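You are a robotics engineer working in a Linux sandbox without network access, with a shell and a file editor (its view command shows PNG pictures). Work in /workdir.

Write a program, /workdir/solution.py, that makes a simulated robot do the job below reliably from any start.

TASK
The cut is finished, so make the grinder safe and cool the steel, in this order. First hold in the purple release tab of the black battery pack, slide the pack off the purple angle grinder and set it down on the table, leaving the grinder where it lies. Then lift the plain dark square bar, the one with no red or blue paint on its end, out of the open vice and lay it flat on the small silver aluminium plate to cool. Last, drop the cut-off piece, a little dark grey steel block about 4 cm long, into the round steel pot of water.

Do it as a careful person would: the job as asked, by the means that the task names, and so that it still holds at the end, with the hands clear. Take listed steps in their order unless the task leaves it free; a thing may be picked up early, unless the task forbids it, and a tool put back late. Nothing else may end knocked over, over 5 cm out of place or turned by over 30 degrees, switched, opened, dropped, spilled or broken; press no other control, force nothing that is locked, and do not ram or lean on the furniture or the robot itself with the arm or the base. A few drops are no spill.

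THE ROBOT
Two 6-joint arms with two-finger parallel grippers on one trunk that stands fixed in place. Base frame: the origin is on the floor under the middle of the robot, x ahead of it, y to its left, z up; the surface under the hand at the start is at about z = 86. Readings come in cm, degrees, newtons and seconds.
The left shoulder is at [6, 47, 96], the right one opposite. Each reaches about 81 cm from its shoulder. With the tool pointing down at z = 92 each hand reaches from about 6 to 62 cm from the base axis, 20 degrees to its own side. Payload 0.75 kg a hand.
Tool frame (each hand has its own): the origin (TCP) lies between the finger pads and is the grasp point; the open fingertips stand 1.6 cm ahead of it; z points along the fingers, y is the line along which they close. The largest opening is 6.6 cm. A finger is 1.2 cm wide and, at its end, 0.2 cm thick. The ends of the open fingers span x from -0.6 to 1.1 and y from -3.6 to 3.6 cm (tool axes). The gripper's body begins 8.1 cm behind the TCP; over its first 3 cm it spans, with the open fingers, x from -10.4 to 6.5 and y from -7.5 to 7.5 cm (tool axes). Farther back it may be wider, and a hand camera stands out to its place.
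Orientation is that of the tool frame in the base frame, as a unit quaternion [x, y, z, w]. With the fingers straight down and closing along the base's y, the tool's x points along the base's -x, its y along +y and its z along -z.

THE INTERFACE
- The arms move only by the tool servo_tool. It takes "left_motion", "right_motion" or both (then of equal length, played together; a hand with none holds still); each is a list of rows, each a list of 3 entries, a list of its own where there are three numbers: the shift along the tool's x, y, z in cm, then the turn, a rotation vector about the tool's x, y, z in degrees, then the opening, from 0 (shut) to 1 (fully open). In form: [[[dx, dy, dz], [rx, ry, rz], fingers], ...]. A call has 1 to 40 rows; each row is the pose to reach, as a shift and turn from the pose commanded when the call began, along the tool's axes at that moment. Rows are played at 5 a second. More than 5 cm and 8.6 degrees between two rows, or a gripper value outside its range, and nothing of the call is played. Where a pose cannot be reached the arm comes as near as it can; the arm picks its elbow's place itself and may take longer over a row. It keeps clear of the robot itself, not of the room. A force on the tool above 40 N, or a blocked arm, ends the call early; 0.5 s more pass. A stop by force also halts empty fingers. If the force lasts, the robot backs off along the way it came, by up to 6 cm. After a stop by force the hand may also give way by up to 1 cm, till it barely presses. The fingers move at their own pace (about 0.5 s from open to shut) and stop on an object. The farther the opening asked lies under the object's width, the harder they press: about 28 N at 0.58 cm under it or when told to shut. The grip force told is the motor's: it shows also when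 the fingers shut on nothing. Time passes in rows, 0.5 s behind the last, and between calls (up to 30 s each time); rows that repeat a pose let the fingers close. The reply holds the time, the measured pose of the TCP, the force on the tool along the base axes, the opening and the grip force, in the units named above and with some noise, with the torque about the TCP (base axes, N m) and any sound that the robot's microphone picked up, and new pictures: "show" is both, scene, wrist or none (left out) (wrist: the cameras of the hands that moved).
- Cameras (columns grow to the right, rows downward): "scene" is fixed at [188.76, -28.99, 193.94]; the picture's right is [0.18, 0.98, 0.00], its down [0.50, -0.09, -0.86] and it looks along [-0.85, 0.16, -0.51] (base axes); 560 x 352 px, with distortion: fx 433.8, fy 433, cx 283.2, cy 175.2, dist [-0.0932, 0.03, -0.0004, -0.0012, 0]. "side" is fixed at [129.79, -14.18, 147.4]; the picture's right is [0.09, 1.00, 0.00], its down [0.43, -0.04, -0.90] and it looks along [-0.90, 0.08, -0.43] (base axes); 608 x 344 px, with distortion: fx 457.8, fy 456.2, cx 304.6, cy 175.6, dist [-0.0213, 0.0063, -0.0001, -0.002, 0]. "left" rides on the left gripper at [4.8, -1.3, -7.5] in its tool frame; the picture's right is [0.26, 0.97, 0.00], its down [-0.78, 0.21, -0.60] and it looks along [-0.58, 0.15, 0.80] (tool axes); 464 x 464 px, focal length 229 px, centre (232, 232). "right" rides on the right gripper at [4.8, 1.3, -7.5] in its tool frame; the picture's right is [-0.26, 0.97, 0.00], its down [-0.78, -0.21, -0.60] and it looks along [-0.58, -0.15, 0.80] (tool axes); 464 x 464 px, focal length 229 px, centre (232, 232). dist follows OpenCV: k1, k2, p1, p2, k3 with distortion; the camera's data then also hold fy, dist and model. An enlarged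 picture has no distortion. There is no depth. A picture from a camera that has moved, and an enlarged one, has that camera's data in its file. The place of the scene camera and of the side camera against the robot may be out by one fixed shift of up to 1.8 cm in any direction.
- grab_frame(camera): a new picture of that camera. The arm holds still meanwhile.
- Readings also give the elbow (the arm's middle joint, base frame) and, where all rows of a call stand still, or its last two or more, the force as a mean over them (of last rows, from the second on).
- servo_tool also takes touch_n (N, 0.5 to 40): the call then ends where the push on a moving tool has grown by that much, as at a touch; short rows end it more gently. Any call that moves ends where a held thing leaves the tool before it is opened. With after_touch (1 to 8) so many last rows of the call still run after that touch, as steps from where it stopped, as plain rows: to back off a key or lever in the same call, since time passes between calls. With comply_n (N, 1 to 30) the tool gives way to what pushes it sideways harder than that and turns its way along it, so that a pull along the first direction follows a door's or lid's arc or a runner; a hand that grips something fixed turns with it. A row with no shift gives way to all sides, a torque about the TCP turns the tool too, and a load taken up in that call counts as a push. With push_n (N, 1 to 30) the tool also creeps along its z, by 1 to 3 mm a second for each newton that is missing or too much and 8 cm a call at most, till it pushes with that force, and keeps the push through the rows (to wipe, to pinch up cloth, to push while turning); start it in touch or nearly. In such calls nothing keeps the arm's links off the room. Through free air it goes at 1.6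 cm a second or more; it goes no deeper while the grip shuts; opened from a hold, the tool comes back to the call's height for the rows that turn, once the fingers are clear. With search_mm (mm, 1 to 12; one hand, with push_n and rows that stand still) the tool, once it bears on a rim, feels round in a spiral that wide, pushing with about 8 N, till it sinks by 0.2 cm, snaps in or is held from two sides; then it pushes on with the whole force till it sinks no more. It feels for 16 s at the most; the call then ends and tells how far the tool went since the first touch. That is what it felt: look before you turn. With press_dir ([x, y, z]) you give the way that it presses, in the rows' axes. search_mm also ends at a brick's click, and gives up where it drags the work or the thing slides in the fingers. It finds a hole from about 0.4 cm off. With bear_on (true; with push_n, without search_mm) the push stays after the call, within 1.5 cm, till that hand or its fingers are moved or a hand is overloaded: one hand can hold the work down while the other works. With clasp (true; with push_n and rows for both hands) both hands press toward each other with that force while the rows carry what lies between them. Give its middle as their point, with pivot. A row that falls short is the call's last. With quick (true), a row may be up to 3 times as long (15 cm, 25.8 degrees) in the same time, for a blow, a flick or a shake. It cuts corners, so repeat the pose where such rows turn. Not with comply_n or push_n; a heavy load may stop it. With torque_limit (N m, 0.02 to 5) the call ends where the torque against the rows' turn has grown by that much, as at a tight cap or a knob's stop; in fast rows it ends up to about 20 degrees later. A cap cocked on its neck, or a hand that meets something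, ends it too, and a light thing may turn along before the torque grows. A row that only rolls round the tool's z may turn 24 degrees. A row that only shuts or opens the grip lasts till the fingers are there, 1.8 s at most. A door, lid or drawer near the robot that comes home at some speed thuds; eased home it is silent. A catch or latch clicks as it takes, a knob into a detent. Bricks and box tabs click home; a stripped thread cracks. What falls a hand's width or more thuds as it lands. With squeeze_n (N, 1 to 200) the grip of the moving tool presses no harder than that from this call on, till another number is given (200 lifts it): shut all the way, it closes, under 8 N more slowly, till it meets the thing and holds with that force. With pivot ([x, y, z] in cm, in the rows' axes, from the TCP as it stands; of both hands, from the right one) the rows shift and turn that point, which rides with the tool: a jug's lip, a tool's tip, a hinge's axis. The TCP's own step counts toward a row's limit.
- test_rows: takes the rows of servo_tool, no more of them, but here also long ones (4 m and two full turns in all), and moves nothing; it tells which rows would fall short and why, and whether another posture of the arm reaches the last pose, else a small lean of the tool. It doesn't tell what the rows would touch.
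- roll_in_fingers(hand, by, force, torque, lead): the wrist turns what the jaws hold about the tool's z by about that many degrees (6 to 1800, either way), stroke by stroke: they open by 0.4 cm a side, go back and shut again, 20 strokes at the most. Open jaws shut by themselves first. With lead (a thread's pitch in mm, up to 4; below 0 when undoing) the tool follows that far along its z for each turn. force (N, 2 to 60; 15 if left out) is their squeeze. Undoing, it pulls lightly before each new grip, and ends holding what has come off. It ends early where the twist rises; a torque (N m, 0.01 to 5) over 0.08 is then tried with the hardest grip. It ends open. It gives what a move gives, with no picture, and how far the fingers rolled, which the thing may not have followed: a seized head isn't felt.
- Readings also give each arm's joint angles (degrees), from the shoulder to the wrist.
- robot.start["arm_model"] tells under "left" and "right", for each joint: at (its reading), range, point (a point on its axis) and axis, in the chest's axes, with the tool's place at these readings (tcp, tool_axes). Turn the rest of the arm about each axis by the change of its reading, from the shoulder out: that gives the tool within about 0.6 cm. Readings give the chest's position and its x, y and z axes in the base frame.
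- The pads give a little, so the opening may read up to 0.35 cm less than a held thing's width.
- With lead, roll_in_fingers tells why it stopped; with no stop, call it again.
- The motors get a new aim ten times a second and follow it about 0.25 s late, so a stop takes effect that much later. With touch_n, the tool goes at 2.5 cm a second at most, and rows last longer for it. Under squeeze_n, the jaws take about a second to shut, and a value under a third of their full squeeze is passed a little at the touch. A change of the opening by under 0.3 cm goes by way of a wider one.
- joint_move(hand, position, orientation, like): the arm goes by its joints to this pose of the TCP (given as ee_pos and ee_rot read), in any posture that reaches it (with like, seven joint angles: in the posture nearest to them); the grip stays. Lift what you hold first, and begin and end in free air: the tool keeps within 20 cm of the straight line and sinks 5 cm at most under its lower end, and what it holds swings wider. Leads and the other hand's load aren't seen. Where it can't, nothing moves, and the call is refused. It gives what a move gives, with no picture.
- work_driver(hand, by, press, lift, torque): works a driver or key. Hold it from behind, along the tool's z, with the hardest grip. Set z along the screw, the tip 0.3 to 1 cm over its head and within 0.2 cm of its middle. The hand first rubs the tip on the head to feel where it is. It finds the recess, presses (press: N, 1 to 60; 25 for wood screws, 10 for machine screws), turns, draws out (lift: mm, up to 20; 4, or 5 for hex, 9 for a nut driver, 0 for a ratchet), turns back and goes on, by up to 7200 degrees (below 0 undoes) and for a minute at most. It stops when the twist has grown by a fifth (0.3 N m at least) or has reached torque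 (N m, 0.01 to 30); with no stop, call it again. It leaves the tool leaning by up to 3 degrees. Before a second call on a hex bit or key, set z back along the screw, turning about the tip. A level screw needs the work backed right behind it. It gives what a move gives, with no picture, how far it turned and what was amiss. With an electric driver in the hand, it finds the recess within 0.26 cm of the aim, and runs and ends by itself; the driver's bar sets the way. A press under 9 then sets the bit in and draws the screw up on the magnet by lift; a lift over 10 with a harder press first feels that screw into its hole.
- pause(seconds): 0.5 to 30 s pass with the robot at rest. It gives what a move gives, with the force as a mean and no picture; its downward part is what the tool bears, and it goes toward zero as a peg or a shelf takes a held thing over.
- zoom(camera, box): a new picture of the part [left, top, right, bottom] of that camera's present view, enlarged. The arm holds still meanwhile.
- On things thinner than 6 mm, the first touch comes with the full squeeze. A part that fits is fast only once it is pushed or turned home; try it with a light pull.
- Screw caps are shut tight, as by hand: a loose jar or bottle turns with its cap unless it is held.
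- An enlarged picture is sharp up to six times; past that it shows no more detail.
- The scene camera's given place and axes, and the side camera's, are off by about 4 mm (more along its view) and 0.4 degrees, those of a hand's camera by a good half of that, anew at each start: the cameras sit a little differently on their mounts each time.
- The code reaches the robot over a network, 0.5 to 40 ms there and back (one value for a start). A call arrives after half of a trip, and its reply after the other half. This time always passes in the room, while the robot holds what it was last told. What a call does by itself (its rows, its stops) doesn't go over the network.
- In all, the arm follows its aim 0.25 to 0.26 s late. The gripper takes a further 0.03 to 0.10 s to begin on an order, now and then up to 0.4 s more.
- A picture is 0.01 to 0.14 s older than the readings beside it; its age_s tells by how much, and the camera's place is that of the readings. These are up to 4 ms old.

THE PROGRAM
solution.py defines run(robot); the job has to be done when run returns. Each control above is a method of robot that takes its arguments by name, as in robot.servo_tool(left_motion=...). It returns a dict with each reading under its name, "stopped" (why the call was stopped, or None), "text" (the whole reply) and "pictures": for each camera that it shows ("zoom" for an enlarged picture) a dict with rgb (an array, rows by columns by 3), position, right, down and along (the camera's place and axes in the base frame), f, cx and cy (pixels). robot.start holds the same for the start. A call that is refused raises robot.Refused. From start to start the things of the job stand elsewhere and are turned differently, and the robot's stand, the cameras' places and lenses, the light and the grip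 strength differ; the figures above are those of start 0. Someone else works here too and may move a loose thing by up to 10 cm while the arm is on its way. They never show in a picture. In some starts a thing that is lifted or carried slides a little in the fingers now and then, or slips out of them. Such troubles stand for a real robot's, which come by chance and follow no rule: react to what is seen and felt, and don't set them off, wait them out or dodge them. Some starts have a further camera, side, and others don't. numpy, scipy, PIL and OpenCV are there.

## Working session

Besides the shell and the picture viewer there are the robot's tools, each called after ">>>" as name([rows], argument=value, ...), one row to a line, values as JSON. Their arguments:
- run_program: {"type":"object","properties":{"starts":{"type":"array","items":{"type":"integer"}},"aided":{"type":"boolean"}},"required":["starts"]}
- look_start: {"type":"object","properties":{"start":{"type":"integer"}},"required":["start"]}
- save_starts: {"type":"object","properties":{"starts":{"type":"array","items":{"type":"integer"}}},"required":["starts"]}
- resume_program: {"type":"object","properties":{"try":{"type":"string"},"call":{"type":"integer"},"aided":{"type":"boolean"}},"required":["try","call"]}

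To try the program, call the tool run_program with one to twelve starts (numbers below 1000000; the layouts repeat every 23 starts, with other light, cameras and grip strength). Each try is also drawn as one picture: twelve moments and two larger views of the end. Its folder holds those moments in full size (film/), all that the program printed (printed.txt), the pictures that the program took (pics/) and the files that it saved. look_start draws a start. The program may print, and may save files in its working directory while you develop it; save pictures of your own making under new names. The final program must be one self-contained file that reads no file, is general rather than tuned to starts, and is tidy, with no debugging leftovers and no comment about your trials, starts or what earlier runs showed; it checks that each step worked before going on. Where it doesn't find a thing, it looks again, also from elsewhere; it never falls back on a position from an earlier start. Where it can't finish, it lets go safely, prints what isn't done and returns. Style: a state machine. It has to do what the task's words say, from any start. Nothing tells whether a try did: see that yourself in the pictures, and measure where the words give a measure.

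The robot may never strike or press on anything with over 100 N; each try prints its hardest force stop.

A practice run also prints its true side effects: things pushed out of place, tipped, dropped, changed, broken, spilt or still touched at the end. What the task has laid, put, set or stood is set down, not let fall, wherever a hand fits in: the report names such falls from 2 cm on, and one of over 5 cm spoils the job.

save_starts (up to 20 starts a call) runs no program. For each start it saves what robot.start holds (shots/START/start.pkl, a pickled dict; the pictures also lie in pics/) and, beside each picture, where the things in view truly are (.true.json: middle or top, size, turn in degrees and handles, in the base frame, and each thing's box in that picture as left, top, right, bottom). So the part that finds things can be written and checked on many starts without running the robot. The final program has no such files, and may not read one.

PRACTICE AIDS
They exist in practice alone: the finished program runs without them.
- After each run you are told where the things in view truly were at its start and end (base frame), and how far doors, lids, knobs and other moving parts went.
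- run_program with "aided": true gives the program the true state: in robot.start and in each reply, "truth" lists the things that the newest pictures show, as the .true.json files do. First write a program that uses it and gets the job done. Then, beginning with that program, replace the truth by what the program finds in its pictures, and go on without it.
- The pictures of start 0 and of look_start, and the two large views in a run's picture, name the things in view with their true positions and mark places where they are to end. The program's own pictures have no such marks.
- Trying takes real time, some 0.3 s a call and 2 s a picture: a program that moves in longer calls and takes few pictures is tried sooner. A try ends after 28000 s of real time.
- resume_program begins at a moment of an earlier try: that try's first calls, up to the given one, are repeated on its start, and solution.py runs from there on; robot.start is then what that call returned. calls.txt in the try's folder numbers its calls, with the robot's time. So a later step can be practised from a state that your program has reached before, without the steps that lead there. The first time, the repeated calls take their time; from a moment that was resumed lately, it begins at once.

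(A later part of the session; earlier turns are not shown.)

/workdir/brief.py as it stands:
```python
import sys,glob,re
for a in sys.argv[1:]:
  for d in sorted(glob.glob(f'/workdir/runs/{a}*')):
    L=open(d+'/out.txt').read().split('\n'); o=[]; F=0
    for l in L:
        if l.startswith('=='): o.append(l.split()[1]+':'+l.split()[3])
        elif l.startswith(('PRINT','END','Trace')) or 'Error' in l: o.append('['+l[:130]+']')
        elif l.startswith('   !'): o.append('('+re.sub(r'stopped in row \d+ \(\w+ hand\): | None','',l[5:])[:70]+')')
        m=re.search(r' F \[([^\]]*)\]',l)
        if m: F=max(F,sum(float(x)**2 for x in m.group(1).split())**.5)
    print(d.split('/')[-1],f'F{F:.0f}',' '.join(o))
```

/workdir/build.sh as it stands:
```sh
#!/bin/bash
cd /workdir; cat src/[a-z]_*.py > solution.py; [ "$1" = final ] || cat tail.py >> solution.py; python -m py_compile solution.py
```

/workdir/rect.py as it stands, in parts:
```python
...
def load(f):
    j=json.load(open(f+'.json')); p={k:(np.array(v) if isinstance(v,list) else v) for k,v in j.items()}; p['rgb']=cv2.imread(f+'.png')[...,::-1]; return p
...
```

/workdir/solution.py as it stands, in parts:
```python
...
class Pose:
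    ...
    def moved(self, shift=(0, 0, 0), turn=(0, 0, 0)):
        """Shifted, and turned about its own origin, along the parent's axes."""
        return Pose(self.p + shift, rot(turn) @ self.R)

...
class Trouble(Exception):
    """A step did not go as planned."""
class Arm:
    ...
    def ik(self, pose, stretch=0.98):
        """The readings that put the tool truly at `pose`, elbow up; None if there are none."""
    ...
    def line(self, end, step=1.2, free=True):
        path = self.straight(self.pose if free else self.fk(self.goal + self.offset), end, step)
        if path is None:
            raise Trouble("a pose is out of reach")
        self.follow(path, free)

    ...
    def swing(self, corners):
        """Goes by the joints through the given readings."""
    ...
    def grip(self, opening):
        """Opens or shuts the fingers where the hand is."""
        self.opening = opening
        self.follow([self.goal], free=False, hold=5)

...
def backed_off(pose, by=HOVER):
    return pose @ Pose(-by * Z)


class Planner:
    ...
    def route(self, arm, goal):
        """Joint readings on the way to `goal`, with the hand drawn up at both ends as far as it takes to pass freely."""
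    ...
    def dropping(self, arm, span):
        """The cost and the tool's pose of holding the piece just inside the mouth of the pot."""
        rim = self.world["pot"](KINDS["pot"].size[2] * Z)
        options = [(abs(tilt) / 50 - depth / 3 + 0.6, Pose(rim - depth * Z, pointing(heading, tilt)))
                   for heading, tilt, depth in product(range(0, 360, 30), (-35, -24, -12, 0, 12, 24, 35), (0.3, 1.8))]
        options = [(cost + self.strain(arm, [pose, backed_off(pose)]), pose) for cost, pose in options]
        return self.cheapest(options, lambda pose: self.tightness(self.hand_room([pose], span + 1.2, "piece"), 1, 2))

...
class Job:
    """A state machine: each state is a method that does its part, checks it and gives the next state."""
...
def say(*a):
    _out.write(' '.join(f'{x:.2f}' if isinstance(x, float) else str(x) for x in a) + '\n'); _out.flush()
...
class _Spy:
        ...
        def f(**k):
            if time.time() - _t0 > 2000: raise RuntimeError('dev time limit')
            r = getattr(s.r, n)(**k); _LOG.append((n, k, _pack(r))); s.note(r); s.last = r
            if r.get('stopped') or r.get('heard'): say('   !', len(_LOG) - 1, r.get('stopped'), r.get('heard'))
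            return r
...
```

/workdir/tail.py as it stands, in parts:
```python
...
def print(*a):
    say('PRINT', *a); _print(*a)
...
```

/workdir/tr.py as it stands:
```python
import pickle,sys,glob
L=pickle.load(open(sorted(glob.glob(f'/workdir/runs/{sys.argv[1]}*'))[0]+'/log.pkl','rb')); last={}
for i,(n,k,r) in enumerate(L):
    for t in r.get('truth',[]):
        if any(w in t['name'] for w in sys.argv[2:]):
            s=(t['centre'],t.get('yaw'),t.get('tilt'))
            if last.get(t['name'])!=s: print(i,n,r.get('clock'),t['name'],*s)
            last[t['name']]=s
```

>>> run_program(starts=[10,1,4,21,13], aided=true)

```text
start 10: the program ran to its end; ended at 222 s after 68 calls; force stops 0; side effects: none; picture: runs/037_start10/film.png
truly, at the start (base frame, cm): angle grinder middle [52.4, -34.7, 90.8], turned 0.0 degrees; square steel bar middle [47.6, -7.5, 95.1], turned 90.0 degrees; aluminium coupon middle [51.2, 21.6, 86.2], turned 50.0 degrees; steel sample middle [33.5, 15.0, 86.6], turned 58.0 degrees; quench pot middle [33.0, -10.0, 92.5], turned 90.0 degrees; battery release tab middle [35.5, -30.5, 96.2], turned to -0.0 degrees (shut 0.0, open 14.0); battery pack middle [38.3, -30.5, 92.1], turned 0.0 degrees; ear defenders middle [40.0, 60.0, 90.1], turned 90.0 degrees; vice jaw middle [54.0, -10.0, 92.5], slid to 3.0 (shut 0.0, open 3.2); cut-off disc middle [65.4, -30.5, 94.3], turned to 0.0 degrees (shut 0.0, open 360.0)
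truly, at the end (base frame, cm): angle grinder middle [52.4, -34.7, 90.8], turned 0.0 degrees; square steel bar middle [51.3, 21.6, 87.0], turned -131.0 degrees; aluminium coupon middle [51.1, 21.8, 86.2], turned 50.0 degrees; steel sample middle [33.5, 15.0, 86.6], turned 58.0 degrees; quench pot middle [33.0, -10.0, 92.5], turned 90.0 degrees; battery release tab middle [35.5, -30.5, 96.2], turned to -0.0 degrees (shut 0.0, open 14.0); battery pack middle [38.3, -30.5, 92.1], turned 0.0 degrees; ear defenders middle [40.0, 60.0, 90.1], turned 90.0 degrees
truly, parts that move: battery release tab turns from 0 (shut) to 14 (open) degrees: -0 at the start, -0 to -0 on the way, -0 at the end; vice jaw slides from 0 (shut) to 32 (open) mm: 30 at the start, 30 to 30 on the way, 30 at the end; cut-off disc turns from 0 (shut) to 360 (open) degrees: 0 at the start, 0 to 0 on the way, 0 at the end; vice screw handle turns from 0 (shut) to 2880 (open) degrees: 2700 at the start, 2700 to 2700 on the way, 2700 at the end
lay_bar: dev drop
Not done: the piece is not in the pot

start 1: the program ran to its end; ended at 240 s after 71 calls; force stops 0; side effects: none; picture: runs/037_start1/film.png
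truly, at the start (base frame, cm): angle grinder middle [52.4, -34.7, 90.8], turned 0.0 degrees; square steel bar middle [47.6, -7.5, 95.1], turned 90.0 degrees; aluminium coupon middle [53.0, 28.3, 86.2], turned -53.0 degrees; steel sample middle [30.8, 10.0, 86.6], turned 132.0 degrees; quench pot middle [33.0, -10.0, 92.5], turned 90.0 degrees; battery release tab middle [35.5, -30.5, 96.2], turned to -0.0 degrees (shut 0.0, open 14.0); battery pack middle [38.3, -30.5, 92.1], turned 0.0 degrees; ear defenders middle [40.0, 60.0, 90.1], turned 90.0 degrees; vice jaw middle [54.0, -10.0, 92.5], slid to 3.0 (shut 0.0, open 3.2)
truly, at the end (base frame, cm): angle grinder middle [52.4, -34.7, 90.8], turned 0.0 degrees; square steel bar middle [53.5, 28.3, 87.0], turned 127.0 degrees; aluminium coupon middle [53.9, 28.6, 86.2], turned -53.0 degrees; steel sample middle [30.8, 10.0, 86.6], turned 132.0 degrees; quench pot middle [33.0, -10.0, 92.5], turned 90.0 degrees; battery release tab middle [35.5, -30.5, 96.2], turned to -0.0 degrees (shut 0.0, open 14.0); battery pack middle [38.3, -30.5, 92.1], turned 0.0 degrees; ear defenders middle [40.0, 60.0, 90.1], turned 90.0 degrees; grinder switch middle [54.6, -33.9, 89.6], slid to 0.0 (shut 0.0, open 1.2)
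truly, parts that move: battery release tab turns from 0 (shut) to 14 (open) degrees: -0 at the start, -0 to -0 on the way, -0 at the end; vice jaw slides from 0 (shut) to 32 (open) mm: 30 at the start, 30 to 30 on the way, 30 at the end; grinder switch slides from 0 (shut) to 12 (open) mm: 0 at the start, 0 to 0 on the way, 0 at the end; vice screw handle turns from 0 (shut) to 2880 (open) degrees: 2700 at the start, 2700 to 2700 on the way, 2700 at the end; cut-off disc turns from 0 (shut) to 360 (open) degrees: 0 at the start, 0 to 0 on the way, 0 at the end
lay_bar: dev drop
Not done: the piece is not in the pot

start 4: the program ran to its end; ended at 193 s after 64 calls; force stops 0; side effects: none; picture: runs/037_start4/film.png
truly, at the start (base frame, cm): angle grinder middle [52.4, -24.7, 90.8], turned 0.0 degrees; square steel bar middle [47.6, 2.5, 95.1], turned 90.0 degrees; aluminium coupon middle [43.1, 33.2, 86.2], turned 97.0 degrees; steel sample middle [35.0, 15.3, 86.6], turned -30.0 degrees; quench pot middle [33.0, 0.0, 92.5], turned 90.0 degrees; battery release tab middle [35.5, -20.5, 96.2], turned to -0.0 degrees (shut 0.0, open 14.0); battery pack middle [38.3, -20.5, 92.1], turned 0.0 degrees; vice jaw middle [54.0, 0.0, 92.5], slid to 3.0 (shut 0.0, open 3.2); grinder switch middle [54.6, -23.9, 89.6], slid to 0.0 (shut 0.0, open 1.2)
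truly, at the end (base frame, cm): angle grinder middle [52.4, -24.7, 90.8], turned 0.0 degrees; square steel bar middle [43.0, 33.4, 87.0], turned 97.0 degrees; aluminium coupon middle [42.6, 33.0, 86.2], turned 97.0 degrees; steel sample middle [35.0, 15.3, 86.6], turned -30.0 degrees; quench pot middle [33.0, 0.0, 92.5], turned 90.0 degrees; battery release tab middle [35.5, -20.5, 96.2], turned to -0.0 degrees (shut 0.0, open 14.0); battery pack middle [38.3, -20.5, 92.1], turned 0.0 degrees; ear defenders middle [40.0, 70.0, 90.1], turned 90.0 degrees; grinder switch middle [54.6, -23.9, 89.6], slid to 0.0 (shut 0.0, open 1.2)
truly, parts that move: battery release tab turns from 0 (shut) to 14 (open) degrees: -0 at the start, -0 to -0 on the way, -0 at the end; vice jaw slides from 0 (shut) to 32 (open) mm: 30 at the start, 30 to 30 on the way, 30 at the end; grinder switch slides from 0 (shut) to 12 (open) mm: 0 at the start, 0 to 0 on the way, 0 at the end; cut-off disc turns from 0 (shut) to 360 (open) degrees: 0 at the start, 0 to 0 on the way, 0 at the end; vice screw handle turns from 0 (shut) to 2880 (open) degrees: 2700 at the start, 2700 to 2700 on the way, 2700 at the end
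lay_bar: dev drop
Not done: the piece is not in the pot

start 21: the program ran to its end; ended at 195 s after 67 calls; force stops 0; side effects: none; picture: runs/037_start21/film.png
truly, at the start (base frame, cm): angle grinder middle [52.4, -34.7, 90.8], turned 0.0 degrees; square steel bar middle [47.6, -7.5, 95.1], turned 90.0 degrees; aluminium coupon middle [55.7, 25.1, 86.2], turned -6.0 degrees; steel sample middle [33.0, 0.0, 86.6], turned 162.0 degrees; quench pot middle [33.0, -10.0, 92.5], turned 90.0 degrees; battery release tab middle [35.5, -30.5, 96.2], turned to -0.0 degrees (shut 0.0, open 14.0); battery pack middle [38.3, -30.5, 92.1], turned 0.0 degrees; ear defenders middle [40.0, 60.0, 90.1], turned 90.0 degrees; vice jaw middle [54.0, -10.0, 92.5], slid to 3.0 (shut 0.0, open 3.2); cut-off disc middle [65.4, -30.5, 94.3], turned to 0.0 degrees (shut 0.0, open 360.0); vice screw handle middle [65.0, -10.0, 91.6], turned to 2700.0 degrees (shut 0.0, open 2880.0)
truly, at the end (base frame, cm): angle grinder middle [52.4, -34.7, 90.8], turned 0.0 degrees; square steel bar middle [55.6, 25.1, 87.0], turned 174.0 degrees; aluminium coupon middle [55.7, 25.1, 86.2], turned -6.0 degrees; steel sample middle [33.0, 0.0, 86.6], turned 162.0 degrees; quench pot middle [33.0, -10.0, 92.5], turned 90.0 degrees; battery release tab middle [35.5, -30.5, 96.2], turned to -0.0 degrees (shut 0.0, open 14.0); battery pack middle [38.3, -30.5, 92.1], turned 0.0 degrees; ear defenders middle [40.0, 60.0, 90.1], turned 90.0 degrees
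truly, parts that move: battery release tab turns from 0 (shut) to 14 (open) degrees: -0 at the start, -0 to -0 on the way, -0 at the end; vice jaw slides from 0 (shut) to 32 (open) mm: 30 at the start, 30 to 30 on the way, 30 at the end; cut-off disc turns from 0 (shut) to 360 (open) degrees: 0 at the start, 0 to 0 on the way, 0 at the end; vice screw handle turns from 0 (shut) to 2880 (open) degrees: 2700 at the start, 2700 to 2700 on the way, 2700 at the end
lay_bar: dev drop
Not done: the piece is not in the pot

start 13: the program ran to its end; ended at 179 s after 68 calls; force stops 0; side effects: none; picture: runs/037_start13/film.png
truly, at the start (base frame, cm): angle grinder middle [52.4, -24.7, 90.8], turned 0.0 degrees; square steel bar middle [47.6, 2.5, 95.1], turned 90.0 degrees; aluminium coupon middle [58.5, 34.2, 86.2], turned 68.0 degrees; steel sample middle [36.0, 9.5, 86.6], turned 161.0 degrees; quench pot middle [33.0, 0.0, 92.5], turned 90.0 degrees; battery release tab middle [35.5, -20.5, 96.2], turned to -0.0 degrees (shut 0.0, open 14.0); battery pack middle [38.3, -20.5, 92.1], turned 0.0 degrees; vice jaw middle [54.0, 0.0, 92.5], slid to 3.0 (shut 0.0, open 3.2); grinder switch middle [54.6, -23.9, 89.6], slid to 0.0 (shut 0.0, open 1.2)
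truly, at the end (base frame, cm): angle grinder middle [52.4, -24.7, 90.8], turned 0.0 degrees; square steel bar middle [58.2, 34.7, 87.0], turned -113.0 degrees; aluminium coupon middle [58.5, 34.2, 86.2], turned 68.0 degrees; steel sample middle [36.0, 9.5, 86.6], turned 161.0 degrees; quench pot middle [33.0, 0.0, 92.5], turned 90.0 degrees; battery release tab middle [35.5, -20.5, 96.2], turned to -0.0 degrees (shut 0.0, open 14.0); battery pack middle [38.3, -20.5, 92.1], turned 0.0 degrees; ear defenders middle [40.0, 70.0, 90.1], turned 90.0 degrees
truly, parts that move: battery release tab turns from 0 (shut) to 14 (open) degrees: -0 at the start, -0 to -0 on the way, -0 at the end; vice jaw slides from 0 (shut) to 32 (open) mm: 30 at the start, 30 to 30 on the way, 30 at the end; grinder switch slides from 0 (shut) to 12 (open) mm: 0 at the start, 0 to 0 on the way, 0 at the end; vice screw handle turns from 0 (shut) to 2880 (open) degrees: 2700 at the start, 2700 to 2700 on the way, 2700 at the end; cut-off disc turns from 0 (shut) to 360 (open) degrees: 0 at the start, 0 to 0 on the way, 0 at the end
lay_bar: dev drop
Not done: the piece is not in the pot
```

```bash
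cd /workdir && cat > hook3.py <<'EOF'
# dev: let the pack go during its carry, skip the bar, let the piece go short of the pot
def _survey(s, f=Job.survey):
    del s.steps[1]; s.dropped = set(); s.stage = int(s.robot.start["pictures"]["scene"]["rgb"].sum()) % 3
    say('STAGE', s.stage); return f(s)
_survey.__name__ = 'survey'; Job.survey = _survey
def _drop(s, n, o):
    s.dropped.add(n); arm = s.grip.arm; say('DROP at', arm.pose.p); arm.grip(o); arm.grip(0); raise Trouble('dev drop')
def _set(s, f=Job.set_pack):
    if 'pack' not in s.dropped:
        arm, pose = s.grip.arm, s.spot @ s.grip.hold
        arm.line(arm.pose.moved((pose.p - arm.pose.p) * (1, 1, 0) * (0.02, 0.3, 0.6)[s.stage])); _drop(s, 'pack', 6.6)
    return f(s)
_set.__name__ = 'set_pack'; Job.set_pack = _set
def _dp(s, f=Job.drop_piece):
    if 'piece' not in s.dropped:
        s.piece_carried = True; arm = s.grip.arm
        _, pose = s.plan.dropping(arm, s.grip.span); way = s.plan.route(arm, arm.ik(backed_off(pose)))
        a, b = (way[0], way[1]) if len(way) > 1 else (arm.q, way[0])
        arm.swing([a, a + (b - a) * (0.3, 0.5, 0.7)[s.stage]]); _drop(s, 'piece', s.grip.span + 1)
    return f(s)
_dp.__name__ = 'drop_piece'; Job.drop_piece = _dp
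Job.ATTEMPTS = 4
EOF
./build.sh && cat hook3.py >> solution.py && python -m py_compile solution.py
```

```text
(no output)
```

>>> run_program(starts=[2,3,12,14,16,20], aided=true)

```text
start 2: the program ran to its end; ended at 486 s after 180 calls; force stops 0; side effects: none; picture: runs/038_start2/film.png
truly, at the start (base frame, cm): angle grinder middle [52.4, -29.7, 90.8], turned 0.0 degrees; square steel bar middle [47.6, -2.5, 95.1], turned 90.0 degrees; aluminium coupon middle [42.8, 28.5, 86.2], turned -66.0 degrees; steel sample middle [39.0, 14.8, 86.6], turned 155.0 degrees; quench pot middle [33.0, -5.0, 92.5], turned 90.0 degrees; battery release tab middle [35.5, -25.5, 96.2], turned to -0.0 degrees (shut 0.0, open 14.0); battery pack middle [38.3, -25.5, 92.1], turned 0.0 degrees; vice jaw middle [54.0, -5.0, 92.5], slid to 3.0 (shut 0.0, open 3.2)
truly, at the end (base frame, cm): angle grinder middle [50.2, -29.8, 90.8], turned -1.0 degrees; square steel bar middle [47.6, -2.5, 95.1], turned 90.0 degrees; aluminium coupon middle [42.8, 28.5, 86.2], turned -66.0 degrees; steel sample middle [33.3, -6.0, 87.0], turned 120.0 degrees; quench pot middle [33.0, -5.0, 92.5], turned 90.0 degrees; battery pack middle [28.3, -27.7, 88.8], turned -180.0 degrees; ear defenders middle [40.0, 65.0, 90.1], turned 90.0 degrees
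truly, parts that move: battery release tab turns from 0 (shut) to 14 (open) degrees: -0 at the start, -0 to 14 on the way, -0 at the end; vice jaw slides from 0 (shut) to 32 (open) mm: 30 at the start, 30 to 30 on the way, 30 at the end; grinder switch slides from 0 (shut) to 12 (open) mm: 0 at the start, 0 to 0 on the way, 0 at the end; cut-off disc turns from 0 (shut) to 360 (open) degrees: 0 at the start, 0 to 0 on the way, 0 at the end; vice screw handle turns from 0 (shut) to 2880 (open) degrees: 2700 at the start, 2700 to 2700 on the way, 2700 at the end
slide_pack: stopped in row 16 (right hand): the held thing left the tool; the commanded pose is now the measured one
set_pack: dev drop
drop_piece: dev drop

start 3: the program ran to its end; ended at 746 s after 120 calls; force stops 0; side effects: none; picture: runs/038_start3/film.png
truly, at the start (base frame, cm): angle grinder middle [52.4, -24.7, 90.8], turned 0.0 degrees; square steel bar middle [47.6, 2.5, 95.1], turned 90.0 degrees; aluminium coupon middle [38.4, 27.3, 86.2], turned 172.0 degrees; steel sample middle [38.4, 10.5, 86.6], turned 120.0 degrees; quench pot middle [33.0, 0.0, 92.5], turned 90.0 degrees; battery release tab middle [35.5, -20.5, 96.2], turned to -0.0 degrees (shut 0.0, open 14.0); battery pack middle [38.3, -20.5, 92.1], turned 0.0 degrees; vice jaw middle [54.0, 0.0, 92.5], slid to 3.0 (shut 0.0, open 3.2)
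truly, at the end (base frame, cm): angle grinder middle [52.8, -24.6, 90.8], turned 0.0 degrees; square steel bar middle [47.6, 2.5, 95.1], turned 90.0 degrees; aluminium coupon middle [38.4, 27.3, 86.2], turned 172.0 degrees; steel sample middle [38.4, 10.5, 86.6], turned 120.0 degrees; quench pot middle [33.0, 0.0, 92.5], turned 90.0 degrees; battery release tab middle [33.9, -26.4, 95.8], turned to -0.0 degrees (shut 0.0, open 14.0); battery pack middle [36.7, -25.6, 91.8], turned 0.0 degrees; grinder switch middle [55.0, -23.9, 89.6], slid to 0.0 (shut 0.0, open 1.2); cut-off disc middle [65.8, -20.4, 94.3], turned to -0.0 degrees (shut 0.0, open 360.0); vice jaw middle [54.0, 0.0, 92.5], slid to 3.0 (shut 0.0, open 3.2); ear defenders middle [40.0, 70.0, 90.1], turned 90.0 degrees; vice screw handle middle [65.0, 0.0, 91.6], turned to 2700.0 degrees (shut 0.0, open 2880.0)
truly, parts that move: battery release tab turns from 0 (shut) to 14 (open) degrees: -0 at the start, -0 to 14 on the way, -0 at the end; vice jaw slides from 0 (shut) to 32 (open) mm: 30 at the start, 30 to 30 on the way, 30 at the end; grinder switch slides from 0 (shut) to 12 (open) mm: 0 at the start, 0 to 0 on the way, 0 at the end; cut-off disc turns from 0 (shut) to 360 (open) degrees: 0 at the start, 0 to 0 on the way, -0 at the end; vice screw handle turns from 0 (shut) to 2880 (open) degrees: 2700 at the start, 2700 to 2700 on the way, 2700 at the end
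set_pack: dev drop
check_pack: the pack is nowhere to be seen
se self.around(point)
                                     ~~~~~~~~~~~^^^^^^^
  File "solution.py", line 1124, in around
    return [self.enlarged(camera, point, 25) for camera in self.fixed]
            ~~~~~~~~~~~~~^^^^^^^^^^^^^^^^^^^
  File "solution.py", line 1103, in enlarged
    reply = self.robot.zoom(camera=camera, box=[int(edge) for edge in (*(centre - reach), *(centre + reach))])
  File "solution.py", line 1585, in f
    if time.time() - _t0 > 2000: raise RuntimeError('dev time limit')
                                 ^^^^^^^^^^^^^^^^^^^^^^^^^^^^^^^^^^^^
RuntimeError: dev time limit

start 12: the program ran to its end; ended at 368 s after 141 calls; force stops 0; side effects: steel sample on the floor; picture: runs/038_start12/film.png
truly, at the start (base frame, cm): angle grinder middle [57.4, -29.7, 90.8], turned 0.0 degrees; square steel bar middle [52.6, -2.5, 95.1], turned 90.0 degrees; aluminium coupon middle [57.8, 27.7, 86.2], turned 113.0 degrees; steel sample middle [34.9, 5.7, 86.6], turned 18.0 degrees; quench pot middle [38.0, -5.0, 92.5], turned 90.0 degrees; battery release tab middle [40.5, -25.5, 96.2], turned to -0.0 degrees (shut 0.0, open 14.0); battery pack middle [43.3, -25.5, 92.1], turned 0.0 degrees; ear defenders middle [45.0, 65.0, 90.1], turned 90.0 degrees; vice jaw middle [59.0, -5.0, 92.5], slid to 3.0 (shut 0.0, open 3.2)
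truly, at the end (base frame, cm): angle grinder middle [57.7, -29.2, 90.8], turned -2.0 degrees; square steel bar middle [52.6, -2.5, 95.1], turned 90.0 degrees; aluminium coupon middle [57.8, 27.7, 86.2], turned 113.0 degrees; steel sample middle [151.5, -4.0, 0.6], turned -165.0 degrees; quench pot middle [38.0, -5.0, 92.5], turned 90.0 degrees; battery pack middle [34.2, -38.9, 88.9], turned 57.0 degrees; ear defenders middle [45.0, 65.0, 90.1], turned 90.0 degrees
truly, parts that move: battery release tab turns from 0 (shut) to 14 (open) degrees: -0 at the start, -0 to 14 on the way, 0.1 at the end; vice jaw slides from 0 (shut) to 32 (open) mm: 30 at the start, 30 to 30 on the way, 30 at the end; grinder switch slides from 0 (shut) to 12 (open) mm: 0 at the start, 0 to 0 on the way, 0 at the end; cut-off disc turns from 0 (shut) to 360 (open) degrees: 0 at the start, 0 to 0.2 on the way, 0.2 at the end; vice screw handle turns from 0 (shut) to 2880 (open) degrees: 2700 at the start, 2700 to 2700 on the way, 2700 at the end
set_pack: dev drop
drop_piece: dev drop
grip_piece: there is no way to grip the piece
grip_piece: there is no way to grip the piece
grip_piece: there is no way to grip the piece
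Not done: the piece is not in the pot

start 14: the program ran to its end; ended at 298 s after 115 calls; force stops 0; side effects: none; picture: runs/038_start14/film.png
truly, at the start (base frame, cm): angle grinder middle [52.4, -24.7, 90.8], turned 0.0 degrees; square steel bar middle [47.6, 2.5, 95.1], turned 90.0 degrees; aluminium coupon middle [49.0, 19.1, 86.2], turned -37.0 degrees; steel sample middle [30.0, 9.9, 86.6], turned -120.0 degrees; quench pot middle [33.0, 0.0, 92.5], turned 90.0 degrees; battery release tab middle [35.5, -20.5, 96.2], turned to -0.0 degrees (shut 0.0, open 14.0); battery pack middle [38.3, -20.5, 92.1], turned 0.0 degrees; ear defenders middle [40.0, 70.0, 90.1], turned 90.0 degrees; vice jaw middle [54.0, 0.0, 92.5], slid to 3.0 (shut 0.0, open 3.2)
truly, at the end (base frame, cm): angle grinder middle [52.7, -24.6, 90.8], turned 0.0 degrees; square steel bar middle [47.6, 2.5, 95.1], turned 90.0 degrees; aluminium coupon middle [49.0, 19.1, 86.2], turned -37.0 degrees; steel sample middle [33.3, 0.3, 87.0], turned -107.0 degrees; quench pot middle [33.0, 0.0, 92.5], turned 90.0 degrees; battery pack middle [32.0, -25.1, 89.3], turned -172.0 degrees; ear defenders middle [40.0, 70.0, 90.1], turned 90.0 degrees
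truly, parts that move: battery release tab turns from 0 (shut) to 14 (open) degrees: -0 at the start, -0 to 14 on the way, -0 at the end; vice jaw slides from 0 (shut) to 32 (open) mm: 30 at the start, 30 to 30 on the way, 30 at the end; grinder switch slides from 0 (shut) to 12 (open) mm: 0 at the start, 0 to 0 on the way, 0 at the end; cut-off disc turns from 0 (shut) to 360 (open) degrees: 0 at the start, 0 to 0 on the way, 0 at the end; vice screw handle turns from 0 (shut) to 2880 (open) degrees: 2700 at the start, 2700 to 2700 on the way, 2700 at the end
set_pack: dev drop
drop_piece: dev drop

start 16: the program ran to its end; ended at 305 s after 112 calls; force stops 0; side effects: none; picture: runs/038_start16/film.png
truly, at the start (base frame, cm): angle grinder middle [52.4, -19.7, 90.8], turned 0.0 degrees; square steel bar middle [47.6, 7.5, 95.1], turned 90.0 degrees; aluminium coupon middle [45.1, 37.1, 86.2], turned -103.0 degrees; steel sample middle [29.2, 22.2, 86.6], turned -120.0 degrees; quench pot middle [33.0, 5.0, 92.5], turned 90.0 degrees; battery release tab middle [35.5, -15.5, 96.2], turned to -0.0 degrees (shut 0.0, open 14.0); battery pack middle [38.3, -15.5, 92.1], turned 0.0 degrees; vice jaw middle [54.0, 5.0, 92.5], slid to 3.0 (shut 0.0, open 3.2); grinder switch middle [54.6, -18.9, 89.6], slid to 0.0 (shut 0.0, open 1.2); cut-off disc middle [65.4, -15.5, 94.3], turned to 0.0 degrees (shut 0.0, open 360.0)
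truly, at the end (base frame, cm): angle grinder middle [53.1, -19.5, 90.8], turned 0.0 degrees; square steel bar middle [47.6, 7.5, 95.1], turned 90.0 degrees; aluminium coupon middle [45.1, 37.1, 86.2], turned -103.0 degrees; steel sample middle [33.7, 8.5, 87.0], turned -165.0 degrees; quench pot middle [33.0, 5.0, 92.5], turned 90.0 degrees; battery release tab middle [34.1, -22.6, 95.3], turned to -0.0 degrees (shut 0.0, open 14.0); battery pack middle [36.9, -22.6, 91.2], turned 0.0 degrees; ear defenders middle [40.0, 75.0, 90.1], turned 90.0 degrees
truly, parts that move: battery release tab turns from 0 (shut) to 14 (open) degrees: -0 at the start, -0 to 14 on the way, -0 at the end; vice jaw slides from 0 (shut) to 32 (open) mm: 30 at the start, 30 to 30 on the way, 30 at the end; grinder switch slides from 0 (shut) to 12 (open) mm: 0 at the start, 0 to 0 on the way, 0 at the end; cut-off disc turns from 0 (shut) to 360 (open) degrees: 0 at the start, 0 to 0 on the way, 0 at the end; vice screw handle turns from 0 (shut) to 2880 (open) degrees: 2700 at the start, 2700 to 2700 on the way, 2700 at the end
free_pack: the pack does not come free
set_pack: dev drop
drop_piece: dev drop

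start 20: the program ran to its end; ended at 278 s after 109 calls; force stops 0; side effects: none; picture: runs/038_start20/film.png
truly, at the start (base frame, cm): angle grinder middle [52.4, -19.7, 90.8], turned 0.0 degrees; square steel bar middle [47.6, 7.5, 95.1], turned 90.0 degrees; aluminium coupon middle [43.6, 31.0, 86.2], turned 127.0 degrees; steel sample middle [35.4, 15.7, 86.6], turned -70.0 degrees; quench pot middle [33.0, 5.0, 92.5], turned 90.0 degrees; vice jaw middle [54.0, 5.0, 92.5], slid to 3.0 (shut 0.0, open 3.2); battery pack middle [38.3, -15.5, 92.1], turned 0.0 degrees
truly, at the end (base frame, cm): angle grinder middle [52.6, -19.5, 90.8], turned 0.0 degrees; square steel bar middle [47.6, 7.5, 95.1], turned 90.0 degrees; aluminium coupon middle [43.6, 31.0, 86.2], turned 127.0 degrees; steel sample middle [33.0, 7.8, 87.0], turned 178.0 degrees; quench pot middle [33.0, 5.0, 92.5], turned 90.0 degrees; ear defenders middle [40.0, 75.0, 90.1], turned 90.0 degrees; battery pack middle [28.8, -15.0, 88.6], turned -161.0 degrees
truly, parts that move: vice jaw slides from 0 (shut) to 32 (open) mm: 30 at the start, 30 to 30 on the way, 30 at the end; battery release tab turns from 0 (shut) to 14 (open) degrees: -0 at the start, -0 to 14 on the way, -0 at the end; grinder switch slides from 0 (shut) to 12 (open) mm: 0 at the start, 0 to 0 on the way, 0 at the end; cut-off disc turns from 0 (shut) to 360 (open) degrees: 0 at the start, 0 to 0 on the way, -0 at the end; vice screw handle turns from 0 (shut) to 2880 (open) degrees: 2700 at the start, 2700 to 2700 on the way, 2700 at the end
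set_pack: dev drop
drop_piece: dev drop
```

```bash
cd /workdir; python brief.py 038 | cut -c1-900; python tr.py 038_start2_ 'battery pack' 2>/dev/null | head -0; python - <<'EOF'
import pickle
L=pickle.load(open('/workdir/runs/038_start2/log.pkl','rb')); last={}
for i,(n,k,r) in enumerate(L[:75]):
    for t in r.get('truth',[]):
        if t['name'] in ('battery pack','angle grinder'):
            s=(t['centre'],t.get('yaw'),t.get('tilt'))
            if last.get(t['name'])!=s: print(i,n,r.get('clock'),t['name'],*s)
            last[t['name']]=s
EOF
sed -n '/== free_pack/,/== plan_pack/p' runs/038_start2/out.txt | grep -v '  view' | head -32 | cut -c1-200
```

```text
038_start12 F24 survey:0 find_pack:4 plan_pack:6 grip_pack:15 (25 click) free_pack:25 (28 pop) slide_pack:28 (35 click) [PRINT set_pack: dev drop] recover:36 find_pack:37 check_pack:37 find_piece:47 grip_piece:49 (67 thud, thud, thud, thud) [PRINT drop_piece: dev drop] recover:68 find_piece:69 check_piece:69 grip_piece:91 [PRINT grip_piece: there is no way to grip the piece] recover:91 find_piece:92 check_piece:92 grip_piece:114 [PRINT grip_piece: there is no way to grip the piece] recover:114 find_piece:115 check_piece:115 grip_piece:137 [PRINT grip_piece: there is no way to grip the piece] recover:137 give_up:138 finish:139 [PRINT Not done: the piece is not in the pot] [END t 848]
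038_start14 F26 survey:0 find_pack:4 plan_pack:6 grip_pack:15 (23 click) free_pack:23 (26 pop) slide_pack:26 (33 click) [PRINT set_pack: dev drop] recover:34 find_pack:35 check_pack:35 find_piece:39 grip_piece:41 (59 thud) [PRINT drop_piece: dev drop] recover:60 find_piece:61 check_piece:61 grip_piece:80 drop_piece:89 check_piece:103 finish:113 [END t 791]
038_start16 F29 survey:0 find_pack:4 plan_pack:6 grip_pack:12 (20 click) free_pack:20 [PRINT free_pack: the pack does not come free] recover:30 find_pack:36 check_pack:36 plan_pack:42 grip_pack:42 (52 click) free_pack:52 (55 pop) slide_pack:55 (62 thud) [PRINT set_pack: dev drop] recover:63 find_pack:64 check_pack:64 find_piece:68 grip_piece:88 (98 thud) [PRINT drop_piece: dev drop] recover:99 find_piece:100 check_piece:100 finish:110 [END t 830]
038_start2 F30 survey:0 find_pack:4 plan_pack:6 grip_pack:16 (26 click) free_pack:26 (29 pop) slide_pack:29 (30 snap) (34 the held thing left the tool; the commanded pose is now the measure) [PRINT slide_pack: stopped in row 16 (right hand): the held thing left the tool; the commanded pose is now the measured one] recover:34 find_pack:35 check_pack:35 plan_pack:39 grip_pack:39 (49 click) free_pack:49 (52 pop) slide_pack:52 (59 click) [PRINT set_pack: dev drop] recover:60 find_pack:61 check_pack:61 find_piece:65 grip_piece:67 (84 thud) [PRINT drop_piece: dev drop] recover:85 find_piece:86 check_piece:86 grip_piece:107 find_piece:119 check_piece:119 grip_piece:136 drop_piece:151 check_piece:165 finish:178 [END t 1166]
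038_start20 F32 survey:0 find_pack:4 plan_pack:6 grip_pack:12 (20 click) free_pack:20 (23 pop) slide_pack:23 [PRINT set_pack: dev drop] recover:31 find_pack:32 check_pack:32 find_piece:36 grip_piece:38 (55 thud) [PRINT drop_piece: dev drop] recover:56 find_piece:57 check_piece:57 grip_piece:75 drop_piece:83 check_piece:97 finish:107 [END t 724]
038_start3 F27 survey:0 find_pack:4 plan_pack:6 grip_pack:17 (27 click) free_pack:27 (30 pop) slide_pack:30 [PRINT set_pack: dev drop] recover:38 find_pack:39 check_pack:39 [PRINT check_pack: the pack is nowhere to be seen] recover:114 find_pack:115 check_pack:115 [Traceback (most recent call last):] [    if time.time() - _t0 > 2000: raise RuntimeError('dev time limit')] [RuntimeError: dev time limit] [END t 2047]
0 start 0.0 angle grinder [52.4, -29.7, 90.8] 0.0 0
0 start 0.0 battery pack [38.3, -25.5, 92.1] 0.0 0
27 servo_tool 78.8 angle grinder [52.5, -29.7, 90.8] 0.0 0
27 servo_tool 78.8 battery pack [38.4, -25.4, 92.1] 0.0 0
28 servo_tool 80.4 angle grinder [52.8, -29.6, 90.8] 0.0 0
28 servo_tool 80.4 battery pack [38.7, -25.3, 92.1] 0.0 0
29 servo_tool 82.0 angle grinder [52.9, -29.6, 90.8] 0.0 0
29 servo_tool 82.0 battery pack [38.8, -25.3, 92.2] 0.0 2
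30 servo_tool 84.9 angle grinder [52.5, -29.9, 91.2] 1.0 1
30 servo_tool 84.9 battery pack [38.4, -25.8, 92.9] 1.0 1
32 zoom None battery pack [38.4, -25.9, 92.9] 1.0 1
34 servo_tool 92.0 angle grinder [49.7, -29.9, 90.8] -1.0 0
34 servo_tool 92.0 battery pack [35.7, -25.4, 92.1] 0.0 0
50 servo_tool 145.0 angle grinder [49.9, -29.8, 90.8] -1.0 0
50 servo_tool 145.0 battery pack [35.9, -25.3, 92.1] -1.0 0
51 servo_tool 146.5 angle grinder [50.2, -29.8, 90.8] -1.0 0
51 servo_tool 146.5 battery pack [36.2, -25.2, 92.1] -1.0 0
52 servo_tool 148.1 battery pack [36.2, -25.2, 92.2] -1.0 3
53 servo_tool 151.0 battery pack [35.7, -25.6, 94.0] -1.0 0
55 zoom None battery pack [35.7, -25.7, 94.0] -1.0 0
57 servo_tool 156.8 battery pack [35.6, -25.4, 101.1] -1.0 1
58 servo_tool 158.6 battery pack [36.6, -28.8, 101.2] -1.0 1
59 servo_tool 161.3 battery pack [28.3, -27.7, 88.8] -180.0 97
== free_pack call 26 t 266
      line 27 [ 39.11 -25.37  95.93] err [-0.43  0.21  0.63] [ 0.04 -0.06  0.04] F [-22.3  -9.4   6.8] w 5.51
      line 28 [ 39.22 -25.37  96.06] err [-0.28  0.35  0.6 ] [ 0.13 -0.42 -0.08] F [-22.2  -6.9   3.1] w 5.60
   ! 29 None pop
      line 29 [ 39.34 -25.37  96.19] err [-0.13  0.34  0.57] [ 0.58 -0.46 -0.01] F [-16.9  -5.8   3.6] w 5.61
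== slide_pack call 29 t 273
   ! 30 None snap
      line 30 [ 38.41 -25.37  99.48] err [ 0.26 -0.18 -1.62] [-1.12  1.4   0.59] F [ 24.8  11.9 -11.9] w 5.54
   held [('battery ', [38.4, -25.8, 92.9], 1)]
   ! 34 stopped in row 16 (right hand): the held thing left the tool; the commanded pose is now the measured one None
PRINT slide_pack: stopped in row 16 (right hand): the held thing left the tool; the commanded pose is now the measured one
== recover call 34 t 293
      grip 6.60 6.53
   let go
== find_pack call 35 t 295
== check_pack call 35 t 295
   go right [ 38.17 -28.75 106.28] z [ 0.  0. -1.] q [ 29.   1.  87.  -1.  91. -62.] err [-0.02 -0.09  0.74]
   leads pack 0.59[-0.03  0.07 -1.09] 0.38[  3.67  -0.14 176.62] 0.38[  -4.12    3.72 -180.  ]
   sees pack True 0.74 [-0.01  0.14 -0.75]
   firm grinder True 0.67 0.00 [-0.05  0.34 -0.08]
   firm grinder True 0.67 0.00 [-0.05  0.34 -0.08]
== plan_pack call 39 t 449
== free_pack call 49 t 508
      line 50 [ 36.49 -25.34  95.93] err [-0.36  0.08  0.59] [ 0.01 -0.02  0.09] F [-20.9  -8.1   7.4] w 5.51
      line 51 [ 36.6  -25.34  96.06] err [-0.15  0.21  0.58] [ 0.02 -0.38  0.03] F [-21.3  -7.9   4.2] w 5.57
   ! 52 None pop
      line 52 [ 36.72 -25.35  96.19] err [-0.09  0.18  0.63] [ 0.39 -0.28 -0.04] F [-16.   -6.5   5.4] w 5.60
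== slide_pack call 52 t 518
      line 53 [ 35.79 -25.33  99.48] err [ 0.1  -0.23 -0.81] [-0.83  1.01  0.01] F [17.1 10.7 -4. ] w 5.54
   held [('battery ', [35.7, -25.6, 94.0], 0)]
      line 57 [ 35.79 -25.33 105.98] err [-0.11  0.02 -0.09] [-0.41 -0.13  0.07] F [  2.    0.3 -14.6] w 5.54
      line 58 [ 36.87 -28.76 105.89] err [-0.14  0.08  0.  ] [ 0.11  0.14 -0.08] F [17.5 10.4 -0.4] w 5.54
```

```bash
cd /workdir && for d in runs/02[6-9]* runs/03*; do [ -f $d/out.txt ] && grep -q '== free_pack' $d/out.txt && echo "$(basename $d) $(grep -E '^   ! .*(pop|snap)|== free_pack|does not come' $d/out.txt | sed -E 's/== free_pack call ([0-9]+).*/F\1/; s/ +! ([0-9]+) None /\1/; s/PRINT.*/FAIL/' | tr '\n' ' ') $(grep -A2 '== slide_pack' $d/out.txt | grep line | sed -E 's/.*err (\[[^]]*\]).*/\1/' | tr '\n' ' ')"; done
```

```text
027_start44 F26 29pop 30snap F32 36pop  [-0.01 -0.06 -0.72] 
029_start44 F24 27pop 28snap F30 FAIL F63 66pop 67snap F69 FAIL F99 102pop 103snap F105 108pop  
030_start35 F26 29pop  [-0.04 -0.13 -1.  ] 
030_start44 F25 28pop  [-0.01 -0.15 -0.73] 
031_start46 F25 28pop  [ 0.01 -0.05 -0.65] 
031_start48 F25 28pop  [ 0.07 -0.14 -0.88] 
031_start49 F24 27pop  [ 0.11  0.06 -0.86] 
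031_start57 F24 FAIL F57 60pop  [-0.05 -0.15 -0.78] 
031_start62 F23 26pop  [-0.01 -0.05 -0.88] 
031_start65 F22 25pop  [ 0.08 -0.1  -0.97] 
031_start66 F22 25pop  [ 0.01  0.17 -1.05] 
031_start67 F22 25pop  [ 0.03 -0.18 -0.71] 
035_start10 F17 20pop  [ 0.11 -0.18 -0.84] 
035_start13 F22 25pop  [ 0.13 -0.02 -0.73] 
035_start15 F19 FAIL F49 52pop  [ 0.05 -0.05 -1.21] 
035_start17 F19 22pop  [-0.01  0.01 -0.99] 
035_start18 F21 24pop  [ 0.04 -0.1  -0.86] 
035_start22 F26 29pop  [ 0.1  -0.09 -0.88] 
035_start6 F21 24pop  [-0.06  0.14 -0.91] 
035_start7 F17 20pop  [ 0.1  -0.07 -0.91] 
035_start8 F21 24pop  [ 0.03 -0.11 -1.11] 
035_start9 F19 22pop  [ 0.1  -0.01 -0.91] 
038_start12 F25 28pop  [ 0.02  0.04 -0.94] 
038_start14 F23 26pop  [-0.01  0.07 -0.83] 
038_start16 F20 FAIL F52 55pop  [ 0.06 -0.18 -1.02] 
038_start2 F26 29pop 30snap F49 52pop  [ 0.26 -0.18 -1.62] [ 0.1  -0.23 -0.81] 
038_start20 F20 23pop  [-0.01 -0.01 -1.17] 
038_start3 F27 30pop  [ 0.01  0.09 -0.89] 
```

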